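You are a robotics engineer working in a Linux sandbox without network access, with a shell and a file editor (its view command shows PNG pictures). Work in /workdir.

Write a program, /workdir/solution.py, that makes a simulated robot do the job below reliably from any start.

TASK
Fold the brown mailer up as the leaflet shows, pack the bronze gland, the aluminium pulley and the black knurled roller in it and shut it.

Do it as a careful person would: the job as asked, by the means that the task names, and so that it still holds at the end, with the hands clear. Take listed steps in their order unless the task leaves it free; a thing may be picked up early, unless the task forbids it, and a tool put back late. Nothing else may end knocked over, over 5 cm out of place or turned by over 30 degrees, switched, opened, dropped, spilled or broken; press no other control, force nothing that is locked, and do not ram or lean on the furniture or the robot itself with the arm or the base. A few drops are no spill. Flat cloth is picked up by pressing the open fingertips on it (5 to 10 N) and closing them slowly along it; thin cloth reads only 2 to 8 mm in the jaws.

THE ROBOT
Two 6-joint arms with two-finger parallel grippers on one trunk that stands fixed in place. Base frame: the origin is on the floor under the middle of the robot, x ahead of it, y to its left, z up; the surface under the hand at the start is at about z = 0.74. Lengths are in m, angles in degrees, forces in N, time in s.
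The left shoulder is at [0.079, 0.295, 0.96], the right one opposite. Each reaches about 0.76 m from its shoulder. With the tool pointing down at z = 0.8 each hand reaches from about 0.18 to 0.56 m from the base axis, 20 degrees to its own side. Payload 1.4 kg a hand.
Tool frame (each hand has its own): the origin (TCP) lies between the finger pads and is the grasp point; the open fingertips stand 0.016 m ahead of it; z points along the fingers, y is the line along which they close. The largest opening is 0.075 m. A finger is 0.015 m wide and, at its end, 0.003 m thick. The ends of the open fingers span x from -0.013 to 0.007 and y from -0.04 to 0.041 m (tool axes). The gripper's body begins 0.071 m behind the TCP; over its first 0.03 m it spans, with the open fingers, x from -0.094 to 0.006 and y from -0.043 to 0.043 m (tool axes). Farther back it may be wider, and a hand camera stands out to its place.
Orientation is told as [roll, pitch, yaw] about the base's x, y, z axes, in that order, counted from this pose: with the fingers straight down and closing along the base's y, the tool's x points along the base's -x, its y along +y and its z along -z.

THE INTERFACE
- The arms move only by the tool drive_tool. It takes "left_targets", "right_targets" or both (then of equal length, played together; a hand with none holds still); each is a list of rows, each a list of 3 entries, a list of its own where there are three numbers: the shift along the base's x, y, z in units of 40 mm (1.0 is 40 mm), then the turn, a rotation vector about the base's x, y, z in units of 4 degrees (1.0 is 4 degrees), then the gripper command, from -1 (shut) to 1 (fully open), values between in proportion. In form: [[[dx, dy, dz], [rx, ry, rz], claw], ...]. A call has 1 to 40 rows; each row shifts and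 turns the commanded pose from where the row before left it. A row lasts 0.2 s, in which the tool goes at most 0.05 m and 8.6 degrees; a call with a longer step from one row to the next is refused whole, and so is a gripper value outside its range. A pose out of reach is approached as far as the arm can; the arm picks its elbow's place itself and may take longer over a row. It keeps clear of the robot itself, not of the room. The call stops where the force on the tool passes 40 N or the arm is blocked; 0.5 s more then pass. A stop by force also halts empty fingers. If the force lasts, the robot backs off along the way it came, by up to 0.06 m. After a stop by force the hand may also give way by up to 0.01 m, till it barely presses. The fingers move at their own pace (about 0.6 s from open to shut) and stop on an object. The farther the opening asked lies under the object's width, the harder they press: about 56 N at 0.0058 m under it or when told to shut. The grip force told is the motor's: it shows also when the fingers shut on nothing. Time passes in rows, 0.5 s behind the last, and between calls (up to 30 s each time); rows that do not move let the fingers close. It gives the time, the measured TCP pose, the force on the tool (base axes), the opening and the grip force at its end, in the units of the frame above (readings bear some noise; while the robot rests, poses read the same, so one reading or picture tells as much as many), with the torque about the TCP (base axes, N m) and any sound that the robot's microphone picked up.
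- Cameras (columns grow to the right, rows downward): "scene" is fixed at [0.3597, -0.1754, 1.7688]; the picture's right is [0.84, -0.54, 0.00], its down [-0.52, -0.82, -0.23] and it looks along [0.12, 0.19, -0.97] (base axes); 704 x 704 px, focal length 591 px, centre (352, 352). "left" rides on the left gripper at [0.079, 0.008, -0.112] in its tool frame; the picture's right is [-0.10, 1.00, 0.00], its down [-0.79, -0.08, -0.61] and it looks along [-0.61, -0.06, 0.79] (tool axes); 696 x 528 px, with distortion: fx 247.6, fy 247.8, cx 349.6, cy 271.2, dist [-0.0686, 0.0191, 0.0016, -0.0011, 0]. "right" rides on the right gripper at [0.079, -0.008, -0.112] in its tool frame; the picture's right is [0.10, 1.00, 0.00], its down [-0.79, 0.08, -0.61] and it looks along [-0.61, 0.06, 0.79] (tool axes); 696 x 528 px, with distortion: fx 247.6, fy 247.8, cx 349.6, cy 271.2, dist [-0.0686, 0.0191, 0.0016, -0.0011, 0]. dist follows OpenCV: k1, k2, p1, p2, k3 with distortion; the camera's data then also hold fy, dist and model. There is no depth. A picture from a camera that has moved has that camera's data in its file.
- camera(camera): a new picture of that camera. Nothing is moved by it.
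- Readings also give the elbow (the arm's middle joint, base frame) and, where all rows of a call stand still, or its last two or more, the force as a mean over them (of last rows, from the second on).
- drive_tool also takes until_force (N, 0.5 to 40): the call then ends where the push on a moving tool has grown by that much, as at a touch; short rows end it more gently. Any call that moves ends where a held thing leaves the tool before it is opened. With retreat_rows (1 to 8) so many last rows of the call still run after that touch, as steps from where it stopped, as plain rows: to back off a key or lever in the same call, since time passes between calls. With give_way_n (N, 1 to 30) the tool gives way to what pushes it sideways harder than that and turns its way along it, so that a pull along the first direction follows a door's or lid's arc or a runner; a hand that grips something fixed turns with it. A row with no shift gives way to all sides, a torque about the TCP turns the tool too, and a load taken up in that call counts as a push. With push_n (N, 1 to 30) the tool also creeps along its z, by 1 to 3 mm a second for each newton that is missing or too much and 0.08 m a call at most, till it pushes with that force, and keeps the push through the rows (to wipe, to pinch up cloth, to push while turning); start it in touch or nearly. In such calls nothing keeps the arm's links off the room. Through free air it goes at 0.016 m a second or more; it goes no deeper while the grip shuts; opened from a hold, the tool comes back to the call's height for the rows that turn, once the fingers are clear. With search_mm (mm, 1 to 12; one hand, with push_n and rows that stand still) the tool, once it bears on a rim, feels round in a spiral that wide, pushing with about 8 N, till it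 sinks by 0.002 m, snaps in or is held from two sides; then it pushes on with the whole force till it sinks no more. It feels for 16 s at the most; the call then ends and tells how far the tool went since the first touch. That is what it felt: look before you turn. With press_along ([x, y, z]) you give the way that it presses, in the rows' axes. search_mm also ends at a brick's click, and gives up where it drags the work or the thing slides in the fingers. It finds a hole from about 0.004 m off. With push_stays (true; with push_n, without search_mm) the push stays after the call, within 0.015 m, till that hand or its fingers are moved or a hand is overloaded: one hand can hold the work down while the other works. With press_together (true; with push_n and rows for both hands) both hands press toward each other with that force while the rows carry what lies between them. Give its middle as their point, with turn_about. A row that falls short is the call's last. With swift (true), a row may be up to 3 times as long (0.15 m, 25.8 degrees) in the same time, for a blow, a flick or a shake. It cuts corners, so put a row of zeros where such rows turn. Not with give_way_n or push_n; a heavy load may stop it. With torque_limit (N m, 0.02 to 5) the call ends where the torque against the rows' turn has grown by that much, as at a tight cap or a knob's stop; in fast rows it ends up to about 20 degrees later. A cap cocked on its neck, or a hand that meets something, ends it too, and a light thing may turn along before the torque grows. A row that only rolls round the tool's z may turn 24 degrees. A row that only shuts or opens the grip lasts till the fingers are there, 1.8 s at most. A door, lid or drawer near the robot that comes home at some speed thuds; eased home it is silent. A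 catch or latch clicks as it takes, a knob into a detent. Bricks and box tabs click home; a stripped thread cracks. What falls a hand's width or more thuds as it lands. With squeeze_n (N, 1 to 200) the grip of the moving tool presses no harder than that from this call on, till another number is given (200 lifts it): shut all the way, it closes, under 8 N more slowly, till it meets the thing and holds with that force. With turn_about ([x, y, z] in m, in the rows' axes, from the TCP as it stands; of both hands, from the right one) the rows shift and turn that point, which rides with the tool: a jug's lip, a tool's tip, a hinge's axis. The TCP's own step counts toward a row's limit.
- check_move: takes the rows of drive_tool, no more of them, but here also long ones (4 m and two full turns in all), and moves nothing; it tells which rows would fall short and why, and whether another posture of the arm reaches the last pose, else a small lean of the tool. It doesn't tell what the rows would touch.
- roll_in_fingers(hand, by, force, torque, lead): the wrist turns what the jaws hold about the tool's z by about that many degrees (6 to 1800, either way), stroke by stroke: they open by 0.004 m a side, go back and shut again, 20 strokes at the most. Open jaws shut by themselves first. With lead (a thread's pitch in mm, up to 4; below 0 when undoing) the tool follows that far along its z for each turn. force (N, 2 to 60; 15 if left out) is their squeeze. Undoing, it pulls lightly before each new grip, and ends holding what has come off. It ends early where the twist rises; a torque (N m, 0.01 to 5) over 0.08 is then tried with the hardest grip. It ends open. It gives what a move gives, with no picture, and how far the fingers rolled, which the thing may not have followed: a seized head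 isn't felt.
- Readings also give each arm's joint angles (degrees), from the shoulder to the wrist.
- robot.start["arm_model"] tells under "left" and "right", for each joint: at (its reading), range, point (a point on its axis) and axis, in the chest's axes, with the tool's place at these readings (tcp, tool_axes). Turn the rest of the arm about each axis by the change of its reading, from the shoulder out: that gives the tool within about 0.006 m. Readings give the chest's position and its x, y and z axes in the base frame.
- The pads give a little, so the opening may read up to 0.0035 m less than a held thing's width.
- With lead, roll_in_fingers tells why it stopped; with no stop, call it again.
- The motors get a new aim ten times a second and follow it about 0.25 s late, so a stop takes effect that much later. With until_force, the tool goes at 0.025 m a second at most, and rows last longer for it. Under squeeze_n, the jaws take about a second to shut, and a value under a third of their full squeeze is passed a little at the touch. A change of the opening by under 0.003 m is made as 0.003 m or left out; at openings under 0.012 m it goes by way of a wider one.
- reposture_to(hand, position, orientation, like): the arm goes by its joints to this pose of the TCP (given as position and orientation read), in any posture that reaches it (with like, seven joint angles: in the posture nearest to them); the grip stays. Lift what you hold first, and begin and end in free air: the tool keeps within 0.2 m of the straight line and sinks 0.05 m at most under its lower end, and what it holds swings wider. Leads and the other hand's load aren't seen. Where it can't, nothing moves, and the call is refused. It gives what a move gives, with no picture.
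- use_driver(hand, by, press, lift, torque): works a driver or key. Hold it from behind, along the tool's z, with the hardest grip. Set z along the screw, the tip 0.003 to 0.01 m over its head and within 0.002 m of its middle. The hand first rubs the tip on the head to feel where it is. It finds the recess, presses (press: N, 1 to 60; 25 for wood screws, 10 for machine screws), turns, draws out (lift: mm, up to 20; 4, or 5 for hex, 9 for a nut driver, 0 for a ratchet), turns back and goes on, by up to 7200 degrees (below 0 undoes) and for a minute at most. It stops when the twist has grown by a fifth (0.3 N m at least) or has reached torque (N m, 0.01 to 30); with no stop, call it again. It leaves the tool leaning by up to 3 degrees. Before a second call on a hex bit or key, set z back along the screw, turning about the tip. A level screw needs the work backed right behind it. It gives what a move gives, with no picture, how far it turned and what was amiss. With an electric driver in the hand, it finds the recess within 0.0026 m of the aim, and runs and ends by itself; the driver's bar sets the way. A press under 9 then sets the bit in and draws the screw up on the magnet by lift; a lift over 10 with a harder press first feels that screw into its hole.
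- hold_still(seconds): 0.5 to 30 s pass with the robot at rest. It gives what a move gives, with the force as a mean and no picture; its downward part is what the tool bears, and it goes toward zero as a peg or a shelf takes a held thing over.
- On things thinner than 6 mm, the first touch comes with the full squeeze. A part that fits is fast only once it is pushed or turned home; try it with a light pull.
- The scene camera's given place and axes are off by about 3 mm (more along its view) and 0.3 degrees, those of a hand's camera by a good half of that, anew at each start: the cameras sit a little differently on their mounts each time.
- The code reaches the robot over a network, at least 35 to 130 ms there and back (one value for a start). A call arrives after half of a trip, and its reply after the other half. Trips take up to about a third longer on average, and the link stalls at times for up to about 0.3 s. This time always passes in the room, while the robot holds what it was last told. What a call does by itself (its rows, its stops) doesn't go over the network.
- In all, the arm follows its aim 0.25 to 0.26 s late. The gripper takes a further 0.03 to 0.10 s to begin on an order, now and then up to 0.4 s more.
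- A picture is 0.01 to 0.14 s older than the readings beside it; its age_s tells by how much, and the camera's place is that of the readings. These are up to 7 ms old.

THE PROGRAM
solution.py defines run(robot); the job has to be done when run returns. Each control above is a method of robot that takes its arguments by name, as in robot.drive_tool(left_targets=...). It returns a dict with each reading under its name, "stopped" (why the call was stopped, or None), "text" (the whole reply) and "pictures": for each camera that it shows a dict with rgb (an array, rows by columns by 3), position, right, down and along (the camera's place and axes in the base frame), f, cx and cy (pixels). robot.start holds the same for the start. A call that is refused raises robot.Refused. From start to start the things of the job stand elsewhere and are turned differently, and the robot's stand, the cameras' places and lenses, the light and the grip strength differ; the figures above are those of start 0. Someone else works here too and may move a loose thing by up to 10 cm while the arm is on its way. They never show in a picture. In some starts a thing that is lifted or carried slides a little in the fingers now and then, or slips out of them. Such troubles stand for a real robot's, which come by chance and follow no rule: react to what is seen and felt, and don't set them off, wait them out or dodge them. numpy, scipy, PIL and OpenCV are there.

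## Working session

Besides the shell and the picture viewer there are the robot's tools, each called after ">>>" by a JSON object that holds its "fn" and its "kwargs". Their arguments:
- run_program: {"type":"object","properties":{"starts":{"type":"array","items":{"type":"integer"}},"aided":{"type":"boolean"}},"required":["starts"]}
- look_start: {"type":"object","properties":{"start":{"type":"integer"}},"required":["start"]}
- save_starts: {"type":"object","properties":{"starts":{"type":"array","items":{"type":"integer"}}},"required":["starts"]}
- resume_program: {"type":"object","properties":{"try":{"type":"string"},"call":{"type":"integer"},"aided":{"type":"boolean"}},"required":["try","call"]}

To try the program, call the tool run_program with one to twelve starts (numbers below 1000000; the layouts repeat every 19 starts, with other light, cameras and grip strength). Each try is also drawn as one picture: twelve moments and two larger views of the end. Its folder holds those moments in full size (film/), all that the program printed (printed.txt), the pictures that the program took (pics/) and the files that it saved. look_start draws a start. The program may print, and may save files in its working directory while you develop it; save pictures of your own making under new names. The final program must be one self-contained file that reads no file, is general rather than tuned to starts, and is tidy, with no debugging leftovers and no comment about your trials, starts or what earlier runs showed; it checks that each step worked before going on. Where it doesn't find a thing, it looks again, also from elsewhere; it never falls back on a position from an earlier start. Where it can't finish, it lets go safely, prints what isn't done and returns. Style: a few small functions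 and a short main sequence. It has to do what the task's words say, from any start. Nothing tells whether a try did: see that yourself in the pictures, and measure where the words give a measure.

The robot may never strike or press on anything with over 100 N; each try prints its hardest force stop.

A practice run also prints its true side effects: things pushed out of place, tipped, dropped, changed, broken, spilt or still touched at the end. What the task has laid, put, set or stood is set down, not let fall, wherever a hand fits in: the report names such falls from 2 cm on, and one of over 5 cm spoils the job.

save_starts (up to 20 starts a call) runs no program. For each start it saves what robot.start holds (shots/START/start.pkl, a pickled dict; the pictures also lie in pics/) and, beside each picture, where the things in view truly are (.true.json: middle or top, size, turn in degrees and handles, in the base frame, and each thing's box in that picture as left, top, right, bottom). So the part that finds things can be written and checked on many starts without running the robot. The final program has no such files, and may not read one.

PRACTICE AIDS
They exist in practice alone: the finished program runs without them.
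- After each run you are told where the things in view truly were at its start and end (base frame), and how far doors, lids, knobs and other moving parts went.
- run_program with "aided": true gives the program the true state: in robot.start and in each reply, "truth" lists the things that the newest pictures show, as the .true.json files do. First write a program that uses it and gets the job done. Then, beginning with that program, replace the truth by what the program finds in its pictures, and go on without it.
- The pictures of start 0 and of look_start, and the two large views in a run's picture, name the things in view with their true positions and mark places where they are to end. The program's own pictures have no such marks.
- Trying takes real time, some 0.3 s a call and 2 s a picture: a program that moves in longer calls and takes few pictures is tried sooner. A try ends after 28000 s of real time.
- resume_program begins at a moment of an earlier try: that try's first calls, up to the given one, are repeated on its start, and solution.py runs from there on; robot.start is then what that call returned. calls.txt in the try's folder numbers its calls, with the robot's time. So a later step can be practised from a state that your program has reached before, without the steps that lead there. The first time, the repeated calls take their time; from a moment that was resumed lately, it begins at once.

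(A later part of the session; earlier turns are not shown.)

>>> {"fn": "run_program", "kwargs": {"starts": [19], "aided": true}}

```text
start 19: the program ran to its end; ended at 113 s after 78 calls; force stops 0; side effects: none; picture: runs/078_start19/film.png
truly, at the start (base frame, m): brown mailer middle [0.438, 0.074, 0.741], turned -60.0 degrees; bronze gland middle [0.469, 0.304, 0.748], turned 146.0 degrees; brown mailer inside top [0.442, 0.076, 0.743], turned -60.0 degrees; aluminium pulley middle [0.77, 0.261, 0.748], turned 176.0 degrees; black knurled roller middle [0.632, -0.307, 0.748], turned 83.0 degrees; brown mailer left inner wall middle [0.336, 0.25, 0.741], turned to 0.0 degrees (shut 90.0, open 0.0); brown mailer right front ear middle [0.423, -0.072, 0.741], turned to -0.0 degrees (shut 90.0, open 0.0); brown mailer left wall top middle [0.354, 0.22, 0.741], turned to 0.0 degrees (shut 90.0, open 0.0); brown mailer left outer wall middle [0.372, 0.188, 0.741], turned to -0.0 degrees (shut 90.0, open 0.0); brown mailer left front ear middle [0.305, 0.134, 0.741], turned to -0.0 degrees (shut 90.0, open 0.0); brown mailer front wall middle [0.363, 0.031, 0.741], turned to 0.0 degrees (shut 90.0, open 0.0); brown mailer left back ear middle [0.453, 0.22, 0.741], turned to 0.0 degrees (shut 90.0, open 0.0); brown mailer right outer wall middle [0.504, -0.04, 0.741], turned to -0.0 degrees (shut 90.0, open 0.0); brown mailer right wall top middle [0.522, -0.071, 0.741], turned to 0.0 degrees (shut 90.0, open 0.0); brown mailer right inner wall middle [0.54, -0.102, 0.741], turned to 0.0 degrees (shut 90.0, open 0.0); brown mailer left lid wing middle [0.532, 0.257, 0.741], turned to 0.0 degrees (shut 90.0, open 0.0)
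truly, at the end (base frame, m): brown mailer middle [0.438, 0.074, 0.741], turned -60.0 degrees; bronze gland middle [0.365, 0.436, 0.748], turned 170.0 degrees; brown mailer inside top [0.442, 0.076, 0.743], turned -60.0 degrees; aluminium pulley middle [0.77, 0.261, 0.748], turned 176.0 degrees; black knurled roller middle [0.632, -0.307, 0.748], turned 83.0 degrees; brown mailer left wall top middle [0.354, 0.22, 0.741], turned to 0.0 degrees (shut 90.0, open 0.0); brown mailer left inner wall middle [0.336, 0.25, 0.741], turned to 0.0 degrees (shut 90.0, open 0.0); brown mailer left outer wall middle [0.372, 0.188, 0.741], turned to -0.0 degrees (shut 90.0, open 0.0); brown mailer left back ear middle [0.453, 0.22, 0.741], turned to 0.0 degrees (shut 90.0, open 0.0); brown mailer left front ear middle [0.305, 0.134, 0.741], turned to -0.0 degrees (shut 90.0, open 0.0); brown mailer left lid wing middle [0.532, 0.257, 0.741], turned to 0.0 degrees (shut 90.0, open 0.0); brown mailer right front ear middle [0.423, -0.072, 0.741], turned to -0.0 degrees (shut 90.0, open 0.0); brown mailer back wall middle [0.514, 0.118, 0.741], turned to -0.0 degrees (shut 90.0, open 0.0); brown mailer front wall middle [0.363, 0.031, 0.741], turned to 0.0 degrees (shut 90.0, open 0.0); brown mailer right inner wall middle [0.54, -0.102, 0.741], turned to 0.0 degrees (shut 90.0, open 0.0); brown mailer lid middle [0.588, 0.16, 0.741], turned to -0.0 degrees (shut 90.0, open 0.0)
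truly, parts that move: brown mailer left inner wall turns from 90 (shut) to 0 (open) degrees: 0 at the start, 0 to 0 on the way, 0 at the end; brown mailer right front ear turns from 90 (shut) to 0 (open) degrees: -0 at the start, -0 to -0 on the way, -0 at the end; brown mailer left wall top turns from 90 (shut) to 0 (open) degrees: 0 at the start, 0 to 0 on the way, 0 at the end; brown mailer left outer wall turns from 90 (shut) to 0 (open) degrees: -0 at the start, -0 to -0 on the way, -0 at the end; brown mailer left front ear turns from 90 (shut) to 0 (open) degrees: -0 at the start, -0 to -0 on the way, -0 at the end; brown mailer front wall turns from 90 (shut) to 0 (open) degrees: 0 at the start, 0 to 0 on the way, 0 at the end; brown mailer left back ear turns from 90 (shut) to 0 (open) degrees: 0 at the start, 0 to 0 on the way, 0 at the end; brown mailer right outer wall turns from 90 (shut) to 0 (open) degrees: -0 at the start, -0 to -0 on the way, -0 at the end
t102 3 put the aluminium pulley aside: the aluminium pulley cannot be picked up
GAVE UP
k None t 112
```

```bash
cd /workdir; d=$(ls -d runs/* | tail -1); grep -v "  mv" $d/log.txt | cut -c1-210
```

```text
[0 t0] ===== 0 find the mailer k None
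[2 t2] PARTS find_blank<noted black [ 631. -305.] e[-1.  2.] bronz [469. 308.] e[0. 4.] alumi [771. 264.] e[1. 3.]
[2 t2] ===== 1 measure the arms k None
[3 t2] LOOK calibrate<noted [437.6  77.5 -60.2] [-0.4  3.5 -0.2]  sh0.95 
[5 t11] CAL left 1 [-6.9  0.  -4.7  1.3 -3.3 -0.4] [-0.1 -0.  -0.1  0.  -0.  -0. ] [206.   1.]
[6 t11] CAL right 1 [ 8.8 -5.6  8.4 -0.8  5.4 -1.3] [ 0.3 -0.2  0.   0.   0.   0. ] [181.3   1. ]
[8 t14] CAL left 2 [-2.8 -3.   0.6  0.4  0.2 -0. ] [-0.4 -1.3  0.3  0.3  0.   0. ] [165.   1.]
[9 t14] CAL right 2 [ 1.4  1.  -0.3 -0.2  0.9  0.2] [ 0.4  0.3  0.4 -0.2  0.3  0. ] [190.6   1. ]
[11 t16] CAL left 3 [ 1.6 -0.6  0.7  0.  -0.3 -0.2] [ 0.2 -0.1  0.1  0.  -0.1 -0.1] [130.1   1. ]
[12 t16] CAL right 3 [ 1.4 -0.5 -3.4 -0.2  0.1  0.1] [ 0.4  0.1 -0.4 -0.  -0.   0. ] [234.6   0.9]
[14 t18] CAL left 4 [ 0.7  1.1 -0.8 -0.3 -0.6  0.1] [-0.1  0.7 -0.5 -0.2 -0.3  0.1] [130.5   1. ]
[15 t18] CAL right 4 [ 2.  -1.6  1.1  0.1 -0.5 -0.1] [ 0.7 -0.6  0.2  0.1 -0.2 -0.1] [138.2   1. ]
[17 t21] CAL left 5 [ 1.2 -3.6  1.   0.2  0.2 -0. ] [ 1.4 -1.8  0.3  0.1  0.2  0. ] [133.3   1. ]
[18 t21] CAL right 5 [0.  1.4 0.2 0.1 0.2 0.2] [ 0.1  0.2 -0.1  0.1  0.1  0.1] [265.6   0.9]
[20 t24] CAL left 6 [ 1.7  0.8 -0.8  0.6  0.  -0. ] [ 0.3  0.7 -0.2  0.2 -0.  -0.1] [228.3   1. ]
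[21 t24] CAL right 6 [ 4.2  1.  -3.1 -0.4  0.   0.3] [ 2.1 -0.3 -2.3 -0.  -0.1  0.3] [191.3   1. ]
[23 t27] CAL left 7 [ 0.9  0.7 -0.8 -0.5 -0.2  0.1] [ 0.5  0.2 -0.3 -0.3 -0.1  0. ] [187.8   1. ]
[24 t27] CAL right 7 [ 2.1 -1.2 -2.1  0.4 -0.1  0.1] [ 1.5 -0.5 -1.3  0.3 -0.   0.2] [249.3   0.9]
[26 t30] CAL left 8 [-2.6 -1.4 -0.1  0.3  0.   0.7] [-1.8 -1.4  0.6  0.3  0.   0.5] [108.1   1. ]
[27 t30] CAL right 8 [ 0.3 -2.  -0.   0.2  0.5 -0.2] [ 0.4 -1.1  0.4  0.2  0.5 -0.2] [167.4   1. ]
[29 t32] LOOK calibrate<noted [437.6  77.5 -60.2] [-0.4  3.5 -0.2]  sh0.95 
[29 t32] ERRORS [ 0.8 -0.6  0.9 -2.6  2.5  0.2 -9.1  1.8  1.7  0.6 -0.2  0.6  0.   0.1  0. ] [-0.4 -0.7  2.   4.4 -1.   0.8 24.3  0.8  0.8 -0.7 -0.9 -0.5  0.1  0.1  0.1] edge 280.0 limit [784. 796. 804. 816. 89
[29 t32] ===== 2 put the bronze gland aside k None
[31 t34] PARTS see_again<pick_up bronz [469. 309.] e[0. 5.]
[33 t37]   jaws l 0 -> 52.6 55.3
[37 t44]   jaws l 75.0 -> 74.9 0.1
[39 t45] PARTS see_again<park bronz [363. 442.] e[-2.  6.]
[39 t45] ===== 3 put the aluminium pulley aside k None
[41 t49] PARTS see_again<pick_up
[45 t53] PARTS whereabouts<pick_up bronz [364. 440.] e[-1.  4.] black [ 631. -305.] e[-1.  2.] alumi [770. 264.] e[0. 3.]
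[47 t60] PARTS see_again<pick_up
[51 t63] PARTS whereabouts<pick_up bronz [364. 439.] e[-1.  3.] black [ 631. -305.] e[-1.  2.] alumi [770. 264.] e[0. 3.]
[53 t70] PARTS see_again<pick_up
[57 t74] PARTS whereabouts<pick_up bronz [364. 440.] e[-1.  4.] black [ 631. -305.] e[-1.  2.] alumi [771. 264.] e[1. 3.]
[59 t81] PARTS see_again<pick_up
[63 t84] PARTS whereabouts<pick_up bronz [364. 440.] e[-1.  4.] black [ 631. -305.] e[-1.  2.] alumi [771. 264.] e[1. 3.]
[65 t91] PARTS see_again<pick_up
[69 t95] PARTS whereabouts<pick_up bronz [364. 440.] e[-1.  4.] black [ 631. -305.] e[-1.  2.] alumi [770. 264.] e[0. 3.]
[71 t102] PARTS see_again<pick_up
[71 t102] EXC the aluminium pulley cannot be picked up
[73 t104]   jaws l 75.0 -> 74.9 0.0
[76 t108]   jaws r 75.0 -> 74.9 0.0
[77 t110]   !! : row 7 (row 7: joint 4 at its end (1 is at the shoulder); short by 0.012 m and 0.0 degrees)
[78 t112] END
```

```bash
cd /workdir; wc -l src/*.py; cat src/e_prepare.py
```

```text
  197 src/a_geometry.py
   79 src/b2_room.py
  200 src/b_vision.py
  141 src/c_arms.py
  143 src/d_rig.py
  239 src/e_prepare.py
  391 src/f_fold.py
  153 src/g_shut.py
   58 src/h_main.py
   78 src/z_dev.py
 1679 total


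# ---------------------------------------------------------------- getting ready

STATION = {"x": 392.0, "y": 0.0, "yaw": -90.0}
TABLE_TOP = grid(np.arange(200, 880, 5.0), np.arange(-570, 571, 5.0)).reshape(-1, 3)
PARKING_Y = 440.0
PRESS_SPOTS = np.array([(side * x, y, 0) for side in SIDES for x, y in (
    (210, -28), (210, 28), (131, -32), (131, 32), (120, 85), (120, -85), (112, 175), (50, 255), (60, 200), (60, 145), (60, 88), (60, 0), (60, -90))])


def from_shoulder(side, points):
    return np.asarray(points)[..., :2] - (60, -300 * side)


def reaching(side, point, tilt):
    """Tool axes over a point of the table, with the fingers tilted away from the shoulder."""
    x, y = from_shoulder(side, point)
    return turn("z", np.degrees(np.arctan2(y, x))) @ turn("y", -tilt) @ TOOL_DOWN


def stand_aside(rig, x=250, y=430, tilt=0):
    aims = {side: [Aim(vec(x, -side * y, 200), reaching(side, (x, -side * y), tilt))] for side in SIDES}
    rig.fly_together(aims, 40, TABLE)


def stand_by(rig, sides=SIDES):
    """Hands to where they are clear of the mailer and their cameras see it."""
    rig.fly_together({side: [Aim(vec(side * 235, -20, 160), lean(side, 30, 15))] for side in sides}, 35, frame_of(STATION))


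def find_blank(rig):
    for x, y in ((250, 430), (380, 480)):
        stand_aside(rig, x, y)
        view = rig.view()
        view.slack = np.repeat((4, 0.3), 3)
        mailer = search_place(view, flat_mailer(420), 260, range(0, 360, 6), 8)
        mailer, _ = refine([view], mailer, {"x": 50, "y": 50, "yaw": 20}, (10, 6, 4, 3, 2.5))
        if agreement([view], mailer)[1] > 0.62:
            rig.mailer, rig.scene = mailer, view.pose
            rig.feet = find_parts([view], TABLE_TOP)
            rig.room = Room(view, mailer, rig.feet.values())
            return
    raise Failed("the flat mailer is not to be seen")


def sight_blank(rig, side):
    """Learn from a hand's picture of the flat mailer where its camera truly is."""
    arm, view = rig.arms[side], rig.view(side)
    if len(arm.sightings) < 3:
        seeming = search_place(view, rig.mailer, 44, range(-9, 10, 3), 4)
        view.pose = frame_of(rig.mailer) @ np.linalg.inv(frame_of(seeming)) @ view.pose
    view.slack = np.repeat((12, 3), 3)
    _, information = refine([view], rig.mailer, {}, (20, 14, 9, 6, 4, 3, 2.5))
    score, share = agreement([view], rig.mailer)
    if share > 0.65 and score > 30:
        arm.calibrate(view.reported, view.pose, information[-6:, -6:])


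def calibrate(rig):
    """Show the flat mailer to both hands' cameras from postures like those of the job."""
    for arm in rig.arms.values():
        arm.sightings = []
    before = rig.look(sides=())
    for x, y, z, *attitude in ((150, 0, 160, 0, 0, 0), (130, 110, 110, 10, 25, 35), (140, -50, 100, 35, 0, 90), (140, -20, 90, 5, -12, 90),
                               (110, 40, 130, 62, 0, 90), (120, 20, 100, 0, 42, 0), (170, -10, 90, 55, 5, 0), (110, 150, 100, 55, 0, 0, 15)):
        rig.fly_together({side: [Aim(vec(side * x, y, z), lean(side, *attitude))] for side in SIDES}, 35, frame_of(STATION))
        for side in SIDES:
            sight_blank(rig, side)
    stand_by(rig)
    after = rig.look(sides=())
    require(length(difference(frame_of(before), frame_of(after))) < 2.5, "the mailer moved while it was measured")
    require(all(len(arm.sightings) >= 5 for arm in rig.arms.values()), "a hand's camera does not make out the mailer")


# ---------------------------------------------------------------- handling the parts

def whereabouts(rig, part):
    """Where a part stands. One that is lost is looked for all over the table, from more and more places."""
    for posture in ((250, 430, 0), (330, 230, 5), (470, 400, 25), (480, 160, 30)):
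        if part not in rig.feet:
            stand_aside(rig, *posture)
            rig.feet.update(find_parts([rig.view(), rig.view(LEFT), rig.view(RIGHT)], TABLE_TOP))
    require(part in rig.feet, f"the {part.name} is not to be seen")
    return rig.feet[part]


def see_again(rig, part, side, reach):
    """Look with one hand near where a part was, and note where it is now or that it is lost."""
    found = find_parts([rig.view(side)], grid_around(rig.feet.pop(part), reach, 4))
    if part in found:
        rig.feet[part] = found[part]
    return part in found


def side_of(foot):
    return LEFT if foot[1] > 0 else RIGHT


def tilt_for(foot):
    return interp(length(from_shoulder(side_of(foot), foot)), (380, 500, 600, 700), (0, 22, 37, 52))


def grip_at(side, foot, tilt):
    axes = reaching(side, foot, tilt)
    return Aim(vec(*(foot[:2] + 6 * axes[:2, 2]), foot[2] - TABLE_Z + 4), axes)


def holds(rig, side, part):
    return abs(rig.arms[side].opening + 2 - 2 * part.radius) < 7


def draw_in(rig, part):
    """Press on a part that lies too far off to be gripped, and drag it nearer."""
    foot = rig.feet[part]
    side, inward = side_of(foot), -np.append(unit(from_shoulder(side_of(foot), foot)), 0)
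    top = Aim(foot + 13 * inward + up(17 - TABLE_Z), reaching(side, foot, 56), opening=0)
    rig.fly(side, top.by(0, 0, 40).by(*(20 * inward)), top.by(0, 0, 10), frame=TABLE)
    rig.move(side, top.pushing(0, 0, -4), top.by(*(85 * inward)).pushing(*(2 * inward - up(4))), frame=TABLE)
    rig.fly(side, top.by(*(85 * inward)).by(0, 0, 40), frame=TABLE)
    rig.feet[part] = foot + 80 * inward


def pick_up(rig, part, least_tilt):
    """Take a part off the table. Returns the hand's side and its tilt."""
    for _ in range(6):
        foot = whereabouts(rig, part)
        side, tilt = side_of(foot), max(tilt_for(foot), least_tilt)
        above = grip_at(side, foot, tilt).back(25).opened(FULL_OPENING)
        rig.fly(side, above.by(0, 0, 80), above.by(0, 0, 35), frame=TABLE)
        if not see_again(rig, part, side, 130) or length(rig.feet[part] - foot) > 20:
            continue
        if length(from_shoulder(side, foot)) > 670:
            draw_in(rig, part)
            continue
        grip = grip_at(side, rig.feet[part], tilt)
        rig.move(side, grip.by(0, 0, 25), grip, pace=15, frame=TABLE)
        rig.jaws(side, 0, 55)
        if holds(rig, side, part):
            rig.move(side, grip.by(0, 0, 30), pace=15, frame=TABLE)
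            return side, tilt
        rig.jaws(side, FULL_OPENING)
    raise Failed(f"the {part.name} cannot be picked up")


def parking_spot(rig, part, side):
    others = [foot for other, foot in rig.feet.items() if other != part]
    spots = [vec(x, -side * PARKING_Y, TABLE_Z) for x in (365, 455, 545)]
    return max(spots, key=lambda spot: min([length(spot - foot) for foot in others] + [76]))


def park(rig, part):
    """Set a part down at the side, out of the mailer's way and within easy reach."""
    for _ in range(4):
        foot = whereabouts(rig, part)
        if abs(foot[1]) > PARKING_Y - 35 and foot[0] > 340 and tilt_for(foot) < 30:
            return
        side, tilt = pick_up(rig, part, tilt_for(parking_spot(rig, part, side_of(foot))))
        rig.feet[part] = parking_spot(rig, part, side)
        grip = grip_at(side, rig.feet[part], tilt)
        rig.move(side, grip.by(0, 0, 30), pace=25, frame=TABLE)
        if holds(rig, side, part):
            rig.move(side, grip.by(0, 0, 10), grip, frame=TABLE)
        rig.jaws(side, FULL_OPENING)
        rig.fly(side, grip.by(0, 0, 40), grip.by(0, 0, 100), frame=TABLE)
        see_again(rig, part, side, 40)
    raise Failed(f"the {part.name} cannot be put aside")


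# ---------------------------------------------------------------- moving the mailer

def way_to(rig, goal):
    """The shift and turn that take the mailer to a goal, as far as the room allows."""
    goal, now = rig.room.fitted({**rig.mailer, **goal}), rig.mailer
    return vec(goal["x"] - now["x"], goal["y"] - now["y"], wrap(goal["yaw"] - now["yaw"]))


def arrived(way, distance=12, angle=4):
    return length(way[:2]) < distance and abs(way[2]) < angle


def frames_along(rig, way):
    stages = [{name: rig.mailer[name] + share * change for name, change in zip(("x", "y", "yaw"), way)}
              for share in np.linspace(0, 1, 2 + int(abs(way[2]) / 12))[1:]]
    return [frame_of(rig.mailer)] + [frame_of(rig.room.fitted({**rig.mailer, **stage})) for stage in stages]


def expect_at(rig, frame):
    rig.mailer = {**rig.mailer, "x": frame[0, 3], "y": frame[1, 3], "yaw": np.degrees(np.arctan2(frame[1, 0], frame[0, 0]))}


def pressing_paths(rig, frames, press):
    """For each hand the path of the best spot to press on while the mailer goes through some frames, if there is one."""
    tracks = np.array([place(frame, PRESS_SPOTS) for frame in frames]).swapaxes(0, 1) - up(TABLE_Z - 2)
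    reach = {side: np.linalg.norm(from_shoulder(side, tracks), axis=2) for side in SIDES}
    usable = {side: np.flatnonzero(((tracks[..., 0] > max(255, rig.room.near_edge + 20)) & (abs(reach[side] - 395) < 165)).all(1))
              for side in SIDES}
    pairs = [(np.linalg.norm(tracks[i, 0] - tracks[j, 0]) - 2 * max(reach[LEFT][i].max(), reach[RIGHT][j].max(), 480), i, j)
             for i in usable[LEFT] for j in usable[RIGHT] if (tracks[i, :, 1] - tracks[j, :, 1]).min() > 120]
    paths = {}
    for side, spot in zip(SIDES, max(pairs, default=())[1:]):
        axes = turn("z", STATION["yaw"]) @ lean(side, 20, interp(reach[side][spot].max(), (400, 560), (0, 24)), 90)
        paths[side] = [Aim(point, axes).pushing(0, 0, -press) for point in tracks[spot]]
    return paths


def stroke(rig, way, press=9.0):
    """Slide the flat mailer along a way, or a part of it, under one fingertip of each hand."""
    for share in ((1, 1, 1), (1, 1, 0.6), (0.6, 0.6, 0.3), (0.5, 0.5, 0)):
        frames = frames_along(rig, way * share)
        paths = pressing_paths(rig, frames, press)
        if paths:
            break
    require(paths, "the hands cannot reach the mailer")
    rig.fly_together({side: [path[0].pushing(0, 0, 0).by(0, 0, z).opened(0) for z in (60, 7)] for side, path in paths.items()}, 40, TABLE)
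    rig.together({side: [path[0]] * 2 for side, path in paths.items()}, 10, TABLE)
    rig.together({side: [b.pushing(*(b.force + (0.35 * press + 1.5) * unit(b.point - a.point))) for a, b in zip(path, path[1:])]
                  for side, path in paths.items()}, 15, TABLE)
    rig.fly_together({side: [path[-1]] + [path[-1].pushing(0, 0, 0).by(0, 0, z) for z in (2, 70)] for side, path in paths.items()}, 25, TABLE)
    expect_at(rig, frames[-1])
    rig.look(drift=22)


def working_side(rig):
    """The side that the lid points to while the front wall is folded."""
    return RIGHT if abs(wrap(rig.mailer["yaw"] + 180)) < 90 else LEFT


def slide_sideways(rig):
    """Turn the flat mailer so that its front wall faces one of the hands."""
    stand_by(rig)
    rig.look()
    side = working_side(rig)
    for _ in range(9):
        way = way_to(rig, {"x": STATION["x"], "y": -45.0 * side, "yaw": -90.0 - 72 * side})
        if arrived(way):
            return
        stroke(rig, vec(*(way[:2] * min(1.1, 130 / length(way[:2]))), np.clip(1.15 * way[2], -42, 42)))
    raise Failed("the mailer does not slide to its place")
```

```bash
cd /workdir; grep -v "  mv" runs/078_start19/log.txt | cut -c1-220; ls runs/078_start19/pics | head -100
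```

```text
[0 t0] ===== 0 find the mailer k None
[2 t2] PARTS find_blank<noted black [ 631. -305.] e[-1.  2.] bronz [469. 308.] e[0. 4.] alumi [771. 264.] e[1. 3.]
[2 t2] ===== 1 measure the arms k None
[3 t2] LOOK calibrate<noted [437.6  77.5 -60.2] [-0.4  3.5 -0.2]  sh0.95 
[5 t11] CAL left 1 [-6.9  0.  -4.7  1.3 -3.3 -0.4] [-0.1 -0.  -0.1  0.  -0.  -0. ] [206.   1.]
[6 t11] CAL right 1 [ 8.8 -5.6  8.4 -0.8  5.4 -1.3] [ 0.3 -0.2  0.   0.   0.   0. ] [181.3   1. ]
[8 t14] CAL left 2 [-2.8 -3.   0.6  0.4  0.2 -0. ] [-0.4 -1.3  0.3  0.3  0.   0. ] [165.   1.]
[9 t14] CAL right 2 [ 1.4  1.  -0.3 -0.2  0.9  0.2] [ 0.4  0.3  0.4 -0.2  0.3  0. ] [190.6   1. ]
[11 t16] CAL left 3 [ 1.6 -0.6  0.7  0.  -0.3 -0.2] [ 0.2 -0.1  0.1  0.  -0.1 -0.1] [130.1   1. ]
[12 t16] CAL right 3 [ 1.4 -0.5 -3.4 -0.2  0.1  0.1] [ 0.4  0.1 -0.4 -0.  -0.   0. ] [234.6   0.9]
[14 t18] CAL left 4 [ 0.7  1.1 -0.8 -0.3 -0.6  0.1] [-0.1  0.7 -0.5 -0.2 -0.3  0.1] [130.5   1. ]
[15 t18] CAL right 4 [ 2.  -1.6  1.1  0.1 -0.5 -0.1] [ 0.7 -0.6  0.2  0.1 -0.2 -0.1] [138.2   1. ]
[17 t21] CAL left 5 [ 1.2 -3.6  1.   0.2  0.2 -0. ] [ 1.4 -1.8  0.3  0.1  0.2  0. ] [133.3   1. ]
[18 t21] CAL right 5 [0.  1.4 0.2 0.1 0.2 0.2] [ 0.1  0.2 -0.1  0.1  0.1  0.1] [265.6   0.9]
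[20 t24] CAL left 6 [ 1.7  0.8 -0.8  0.6  0.  -0. ] [ 0.3  0.7 -0.2  0.2 -0.  -0.1] [228.3   1. ]
[21 t24] CAL right 6 [ 4.2  1.  -3.1 -0.4  0.   0.3] [ 2.1 -0.3 -2.3 -0.  -0.1  0.3] [191.3   1. ]
[23 t27] CAL left 7 [ 0.9  0.7 -0.8 -0.5 -0.2  0.1] [ 0.5  0.2 -0.3 -0.3 -0.1  0. ] [187.8   1. ]
[24 t27] CAL right 7 [ 2.1 -1.2 -2.1  0.4 -0.1  0.1] [ 1.5 -0.5 -1.3  0.3 -0.   0.2] [249.3   0.9]
[26 t30] CAL left 8 [-2.6 -1.4 -0.1  0.3  0.   0.7] [-1.8 -1.4  0.6  0.3  0.   0.5] [108.1   1. ]
[27 t30] CAL right 8 [ 0.3 -2.  -0.   0.2  0.5 -0.2] [ 0.4 -1.1  0.4  0.2  0.5 -0.2] [167.4   1. ]
[29 t32] LOOK calibrate<noted [437.6  77.5 -60.2] [-0.4  3.5 -0.2]  sh0.95 
[29 t32] ERRORS [ 0.8 -0.6  0.9 -2.6  2.5  0.2 -9.1  1.8  1.7  0.6 -0.2  0.6  0.   0.1  0. ] [-0.4 -0.7  2.   4.4 -1.   0.8 24.3  0.8  0.8 -0.7 -0.9 -0.5  0.1  0.1  0.1] edge 280.0 limit [784. 796. 804. 816. 896.]
[29 t32] ===== 2 put the bronze gland aside k None
[31 t34] PARTS see_again<pick_up bronz [469. 309.] e[0. 5.]
[33 t37]   jaws l 0 -> 52.6 55.3
[37 t44]   jaws l 75.0 -> 74.9 0.1
[39 t45] PARTS see_again<park bronz [363. 442.] e[-2.  6.]
[39 t45] ===== 3 put the aluminium pulley aside k None
[41 t49] PARTS see_again<pick_up
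[45 t53] PARTS whereabouts<pick_up bronz [364. 440.] e[-1.  4.] black [ 631. -305.] e[-1.  2.] alumi [770. 264.] e[0. 3.]
[47 t60] PARTS see_again<pick_up
[51 t63] PARTS whereabouts<pick_up bronz [364. 439.] e[-1.  3.] black [ 631. -305.] e[-1.  2.] alumi [770. 264.] e[0. 3.]
[53 t70] PARTS see_again<pick_up
[57 t74] PARTS whereabouts<pick_up bronz [364. 440.] e[-1.  4.] black [ 631. -305.] e[-1.  2.] alumi [771. 264.] e[1. 3.]
[59 t81] PARTS see_again<pick_up
[63 t84] PARTS whereabouts<pick_up bronz [364. 440.] e[-1.  4.] black [ 631. -305.] e[-1.  2.] alumi [771. 264.] e[1. 3.]
[65 t91] PARTS see_again<pick_up
[69 t95] PARTS whereabouts<pick_up bronz [364. 440.] e[-1.  4.] black [ 631. -305.] e[-1.  2.] alumi [770. 264.] e[0. 3.]
[71 t102] PARTS see_again<pick_up
[71 t102] EXC the aluminium pulley cannot be picked up
[73 t104]   jaws l 75.0 -> 74.9 0.0
[76 t108]   jaws r 75.0 -> 74.9 0.0
[77 t110]   !! : row 7 (row 7: joint 4 at its end (1 is at the shoulder); short by 0.012 m and 0.0 degrees)
[78 t112] END
000_left.json
000_left.png
000_right.json
000_right.png
000_scene.json
000_scene.png
002_scene.json
002_scene.png
003_scene.json
003_scene.png
005_left.json
005_left.png
006_right.json
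006_right.png
009_left.json
009_left.png
010_right.json
010_right.png
012_left.json
012_left.png
013_right.json
013_right.png
015_left.json
015_left.png
016_right.json
016_right.png
019_left.json
019_left.png
020_right.json
020_right.png
023_left.json
023_left.png
024_right.json
024_right.png
026_left.json
026_left.png
027_right.json
027_right.png
030_left.json
030_left.png
031_right.json
031_right.png
033_scene.json
033_scene.png
035_left.json
035_left.png
045_left.json
045_left.png
048_left.json
048_left.png
050_scene.json
050_scene.png
051_left.json
051_left.png
052_right.json
052_right.png
055_left.json
055_left.png
057_scene.json
057_scene.png
058_left.json
058_left.png
059_right.json
059_right.png
062_left.json
062_left.png
064_scene.json
064_scene.png
065_left.json
065_left.png
066_right.json
066_right.png
069_left.json
069_left.png
071_scene.json
071_scene.png
072_left.json
072_left.png
073_right.json
073_right.png
076_left.json
076_left.png
078_scene.json
078_scene.png
079_left.json
079_left.png
080_right.json
080_right.png
083_left.json
083_left.png
```

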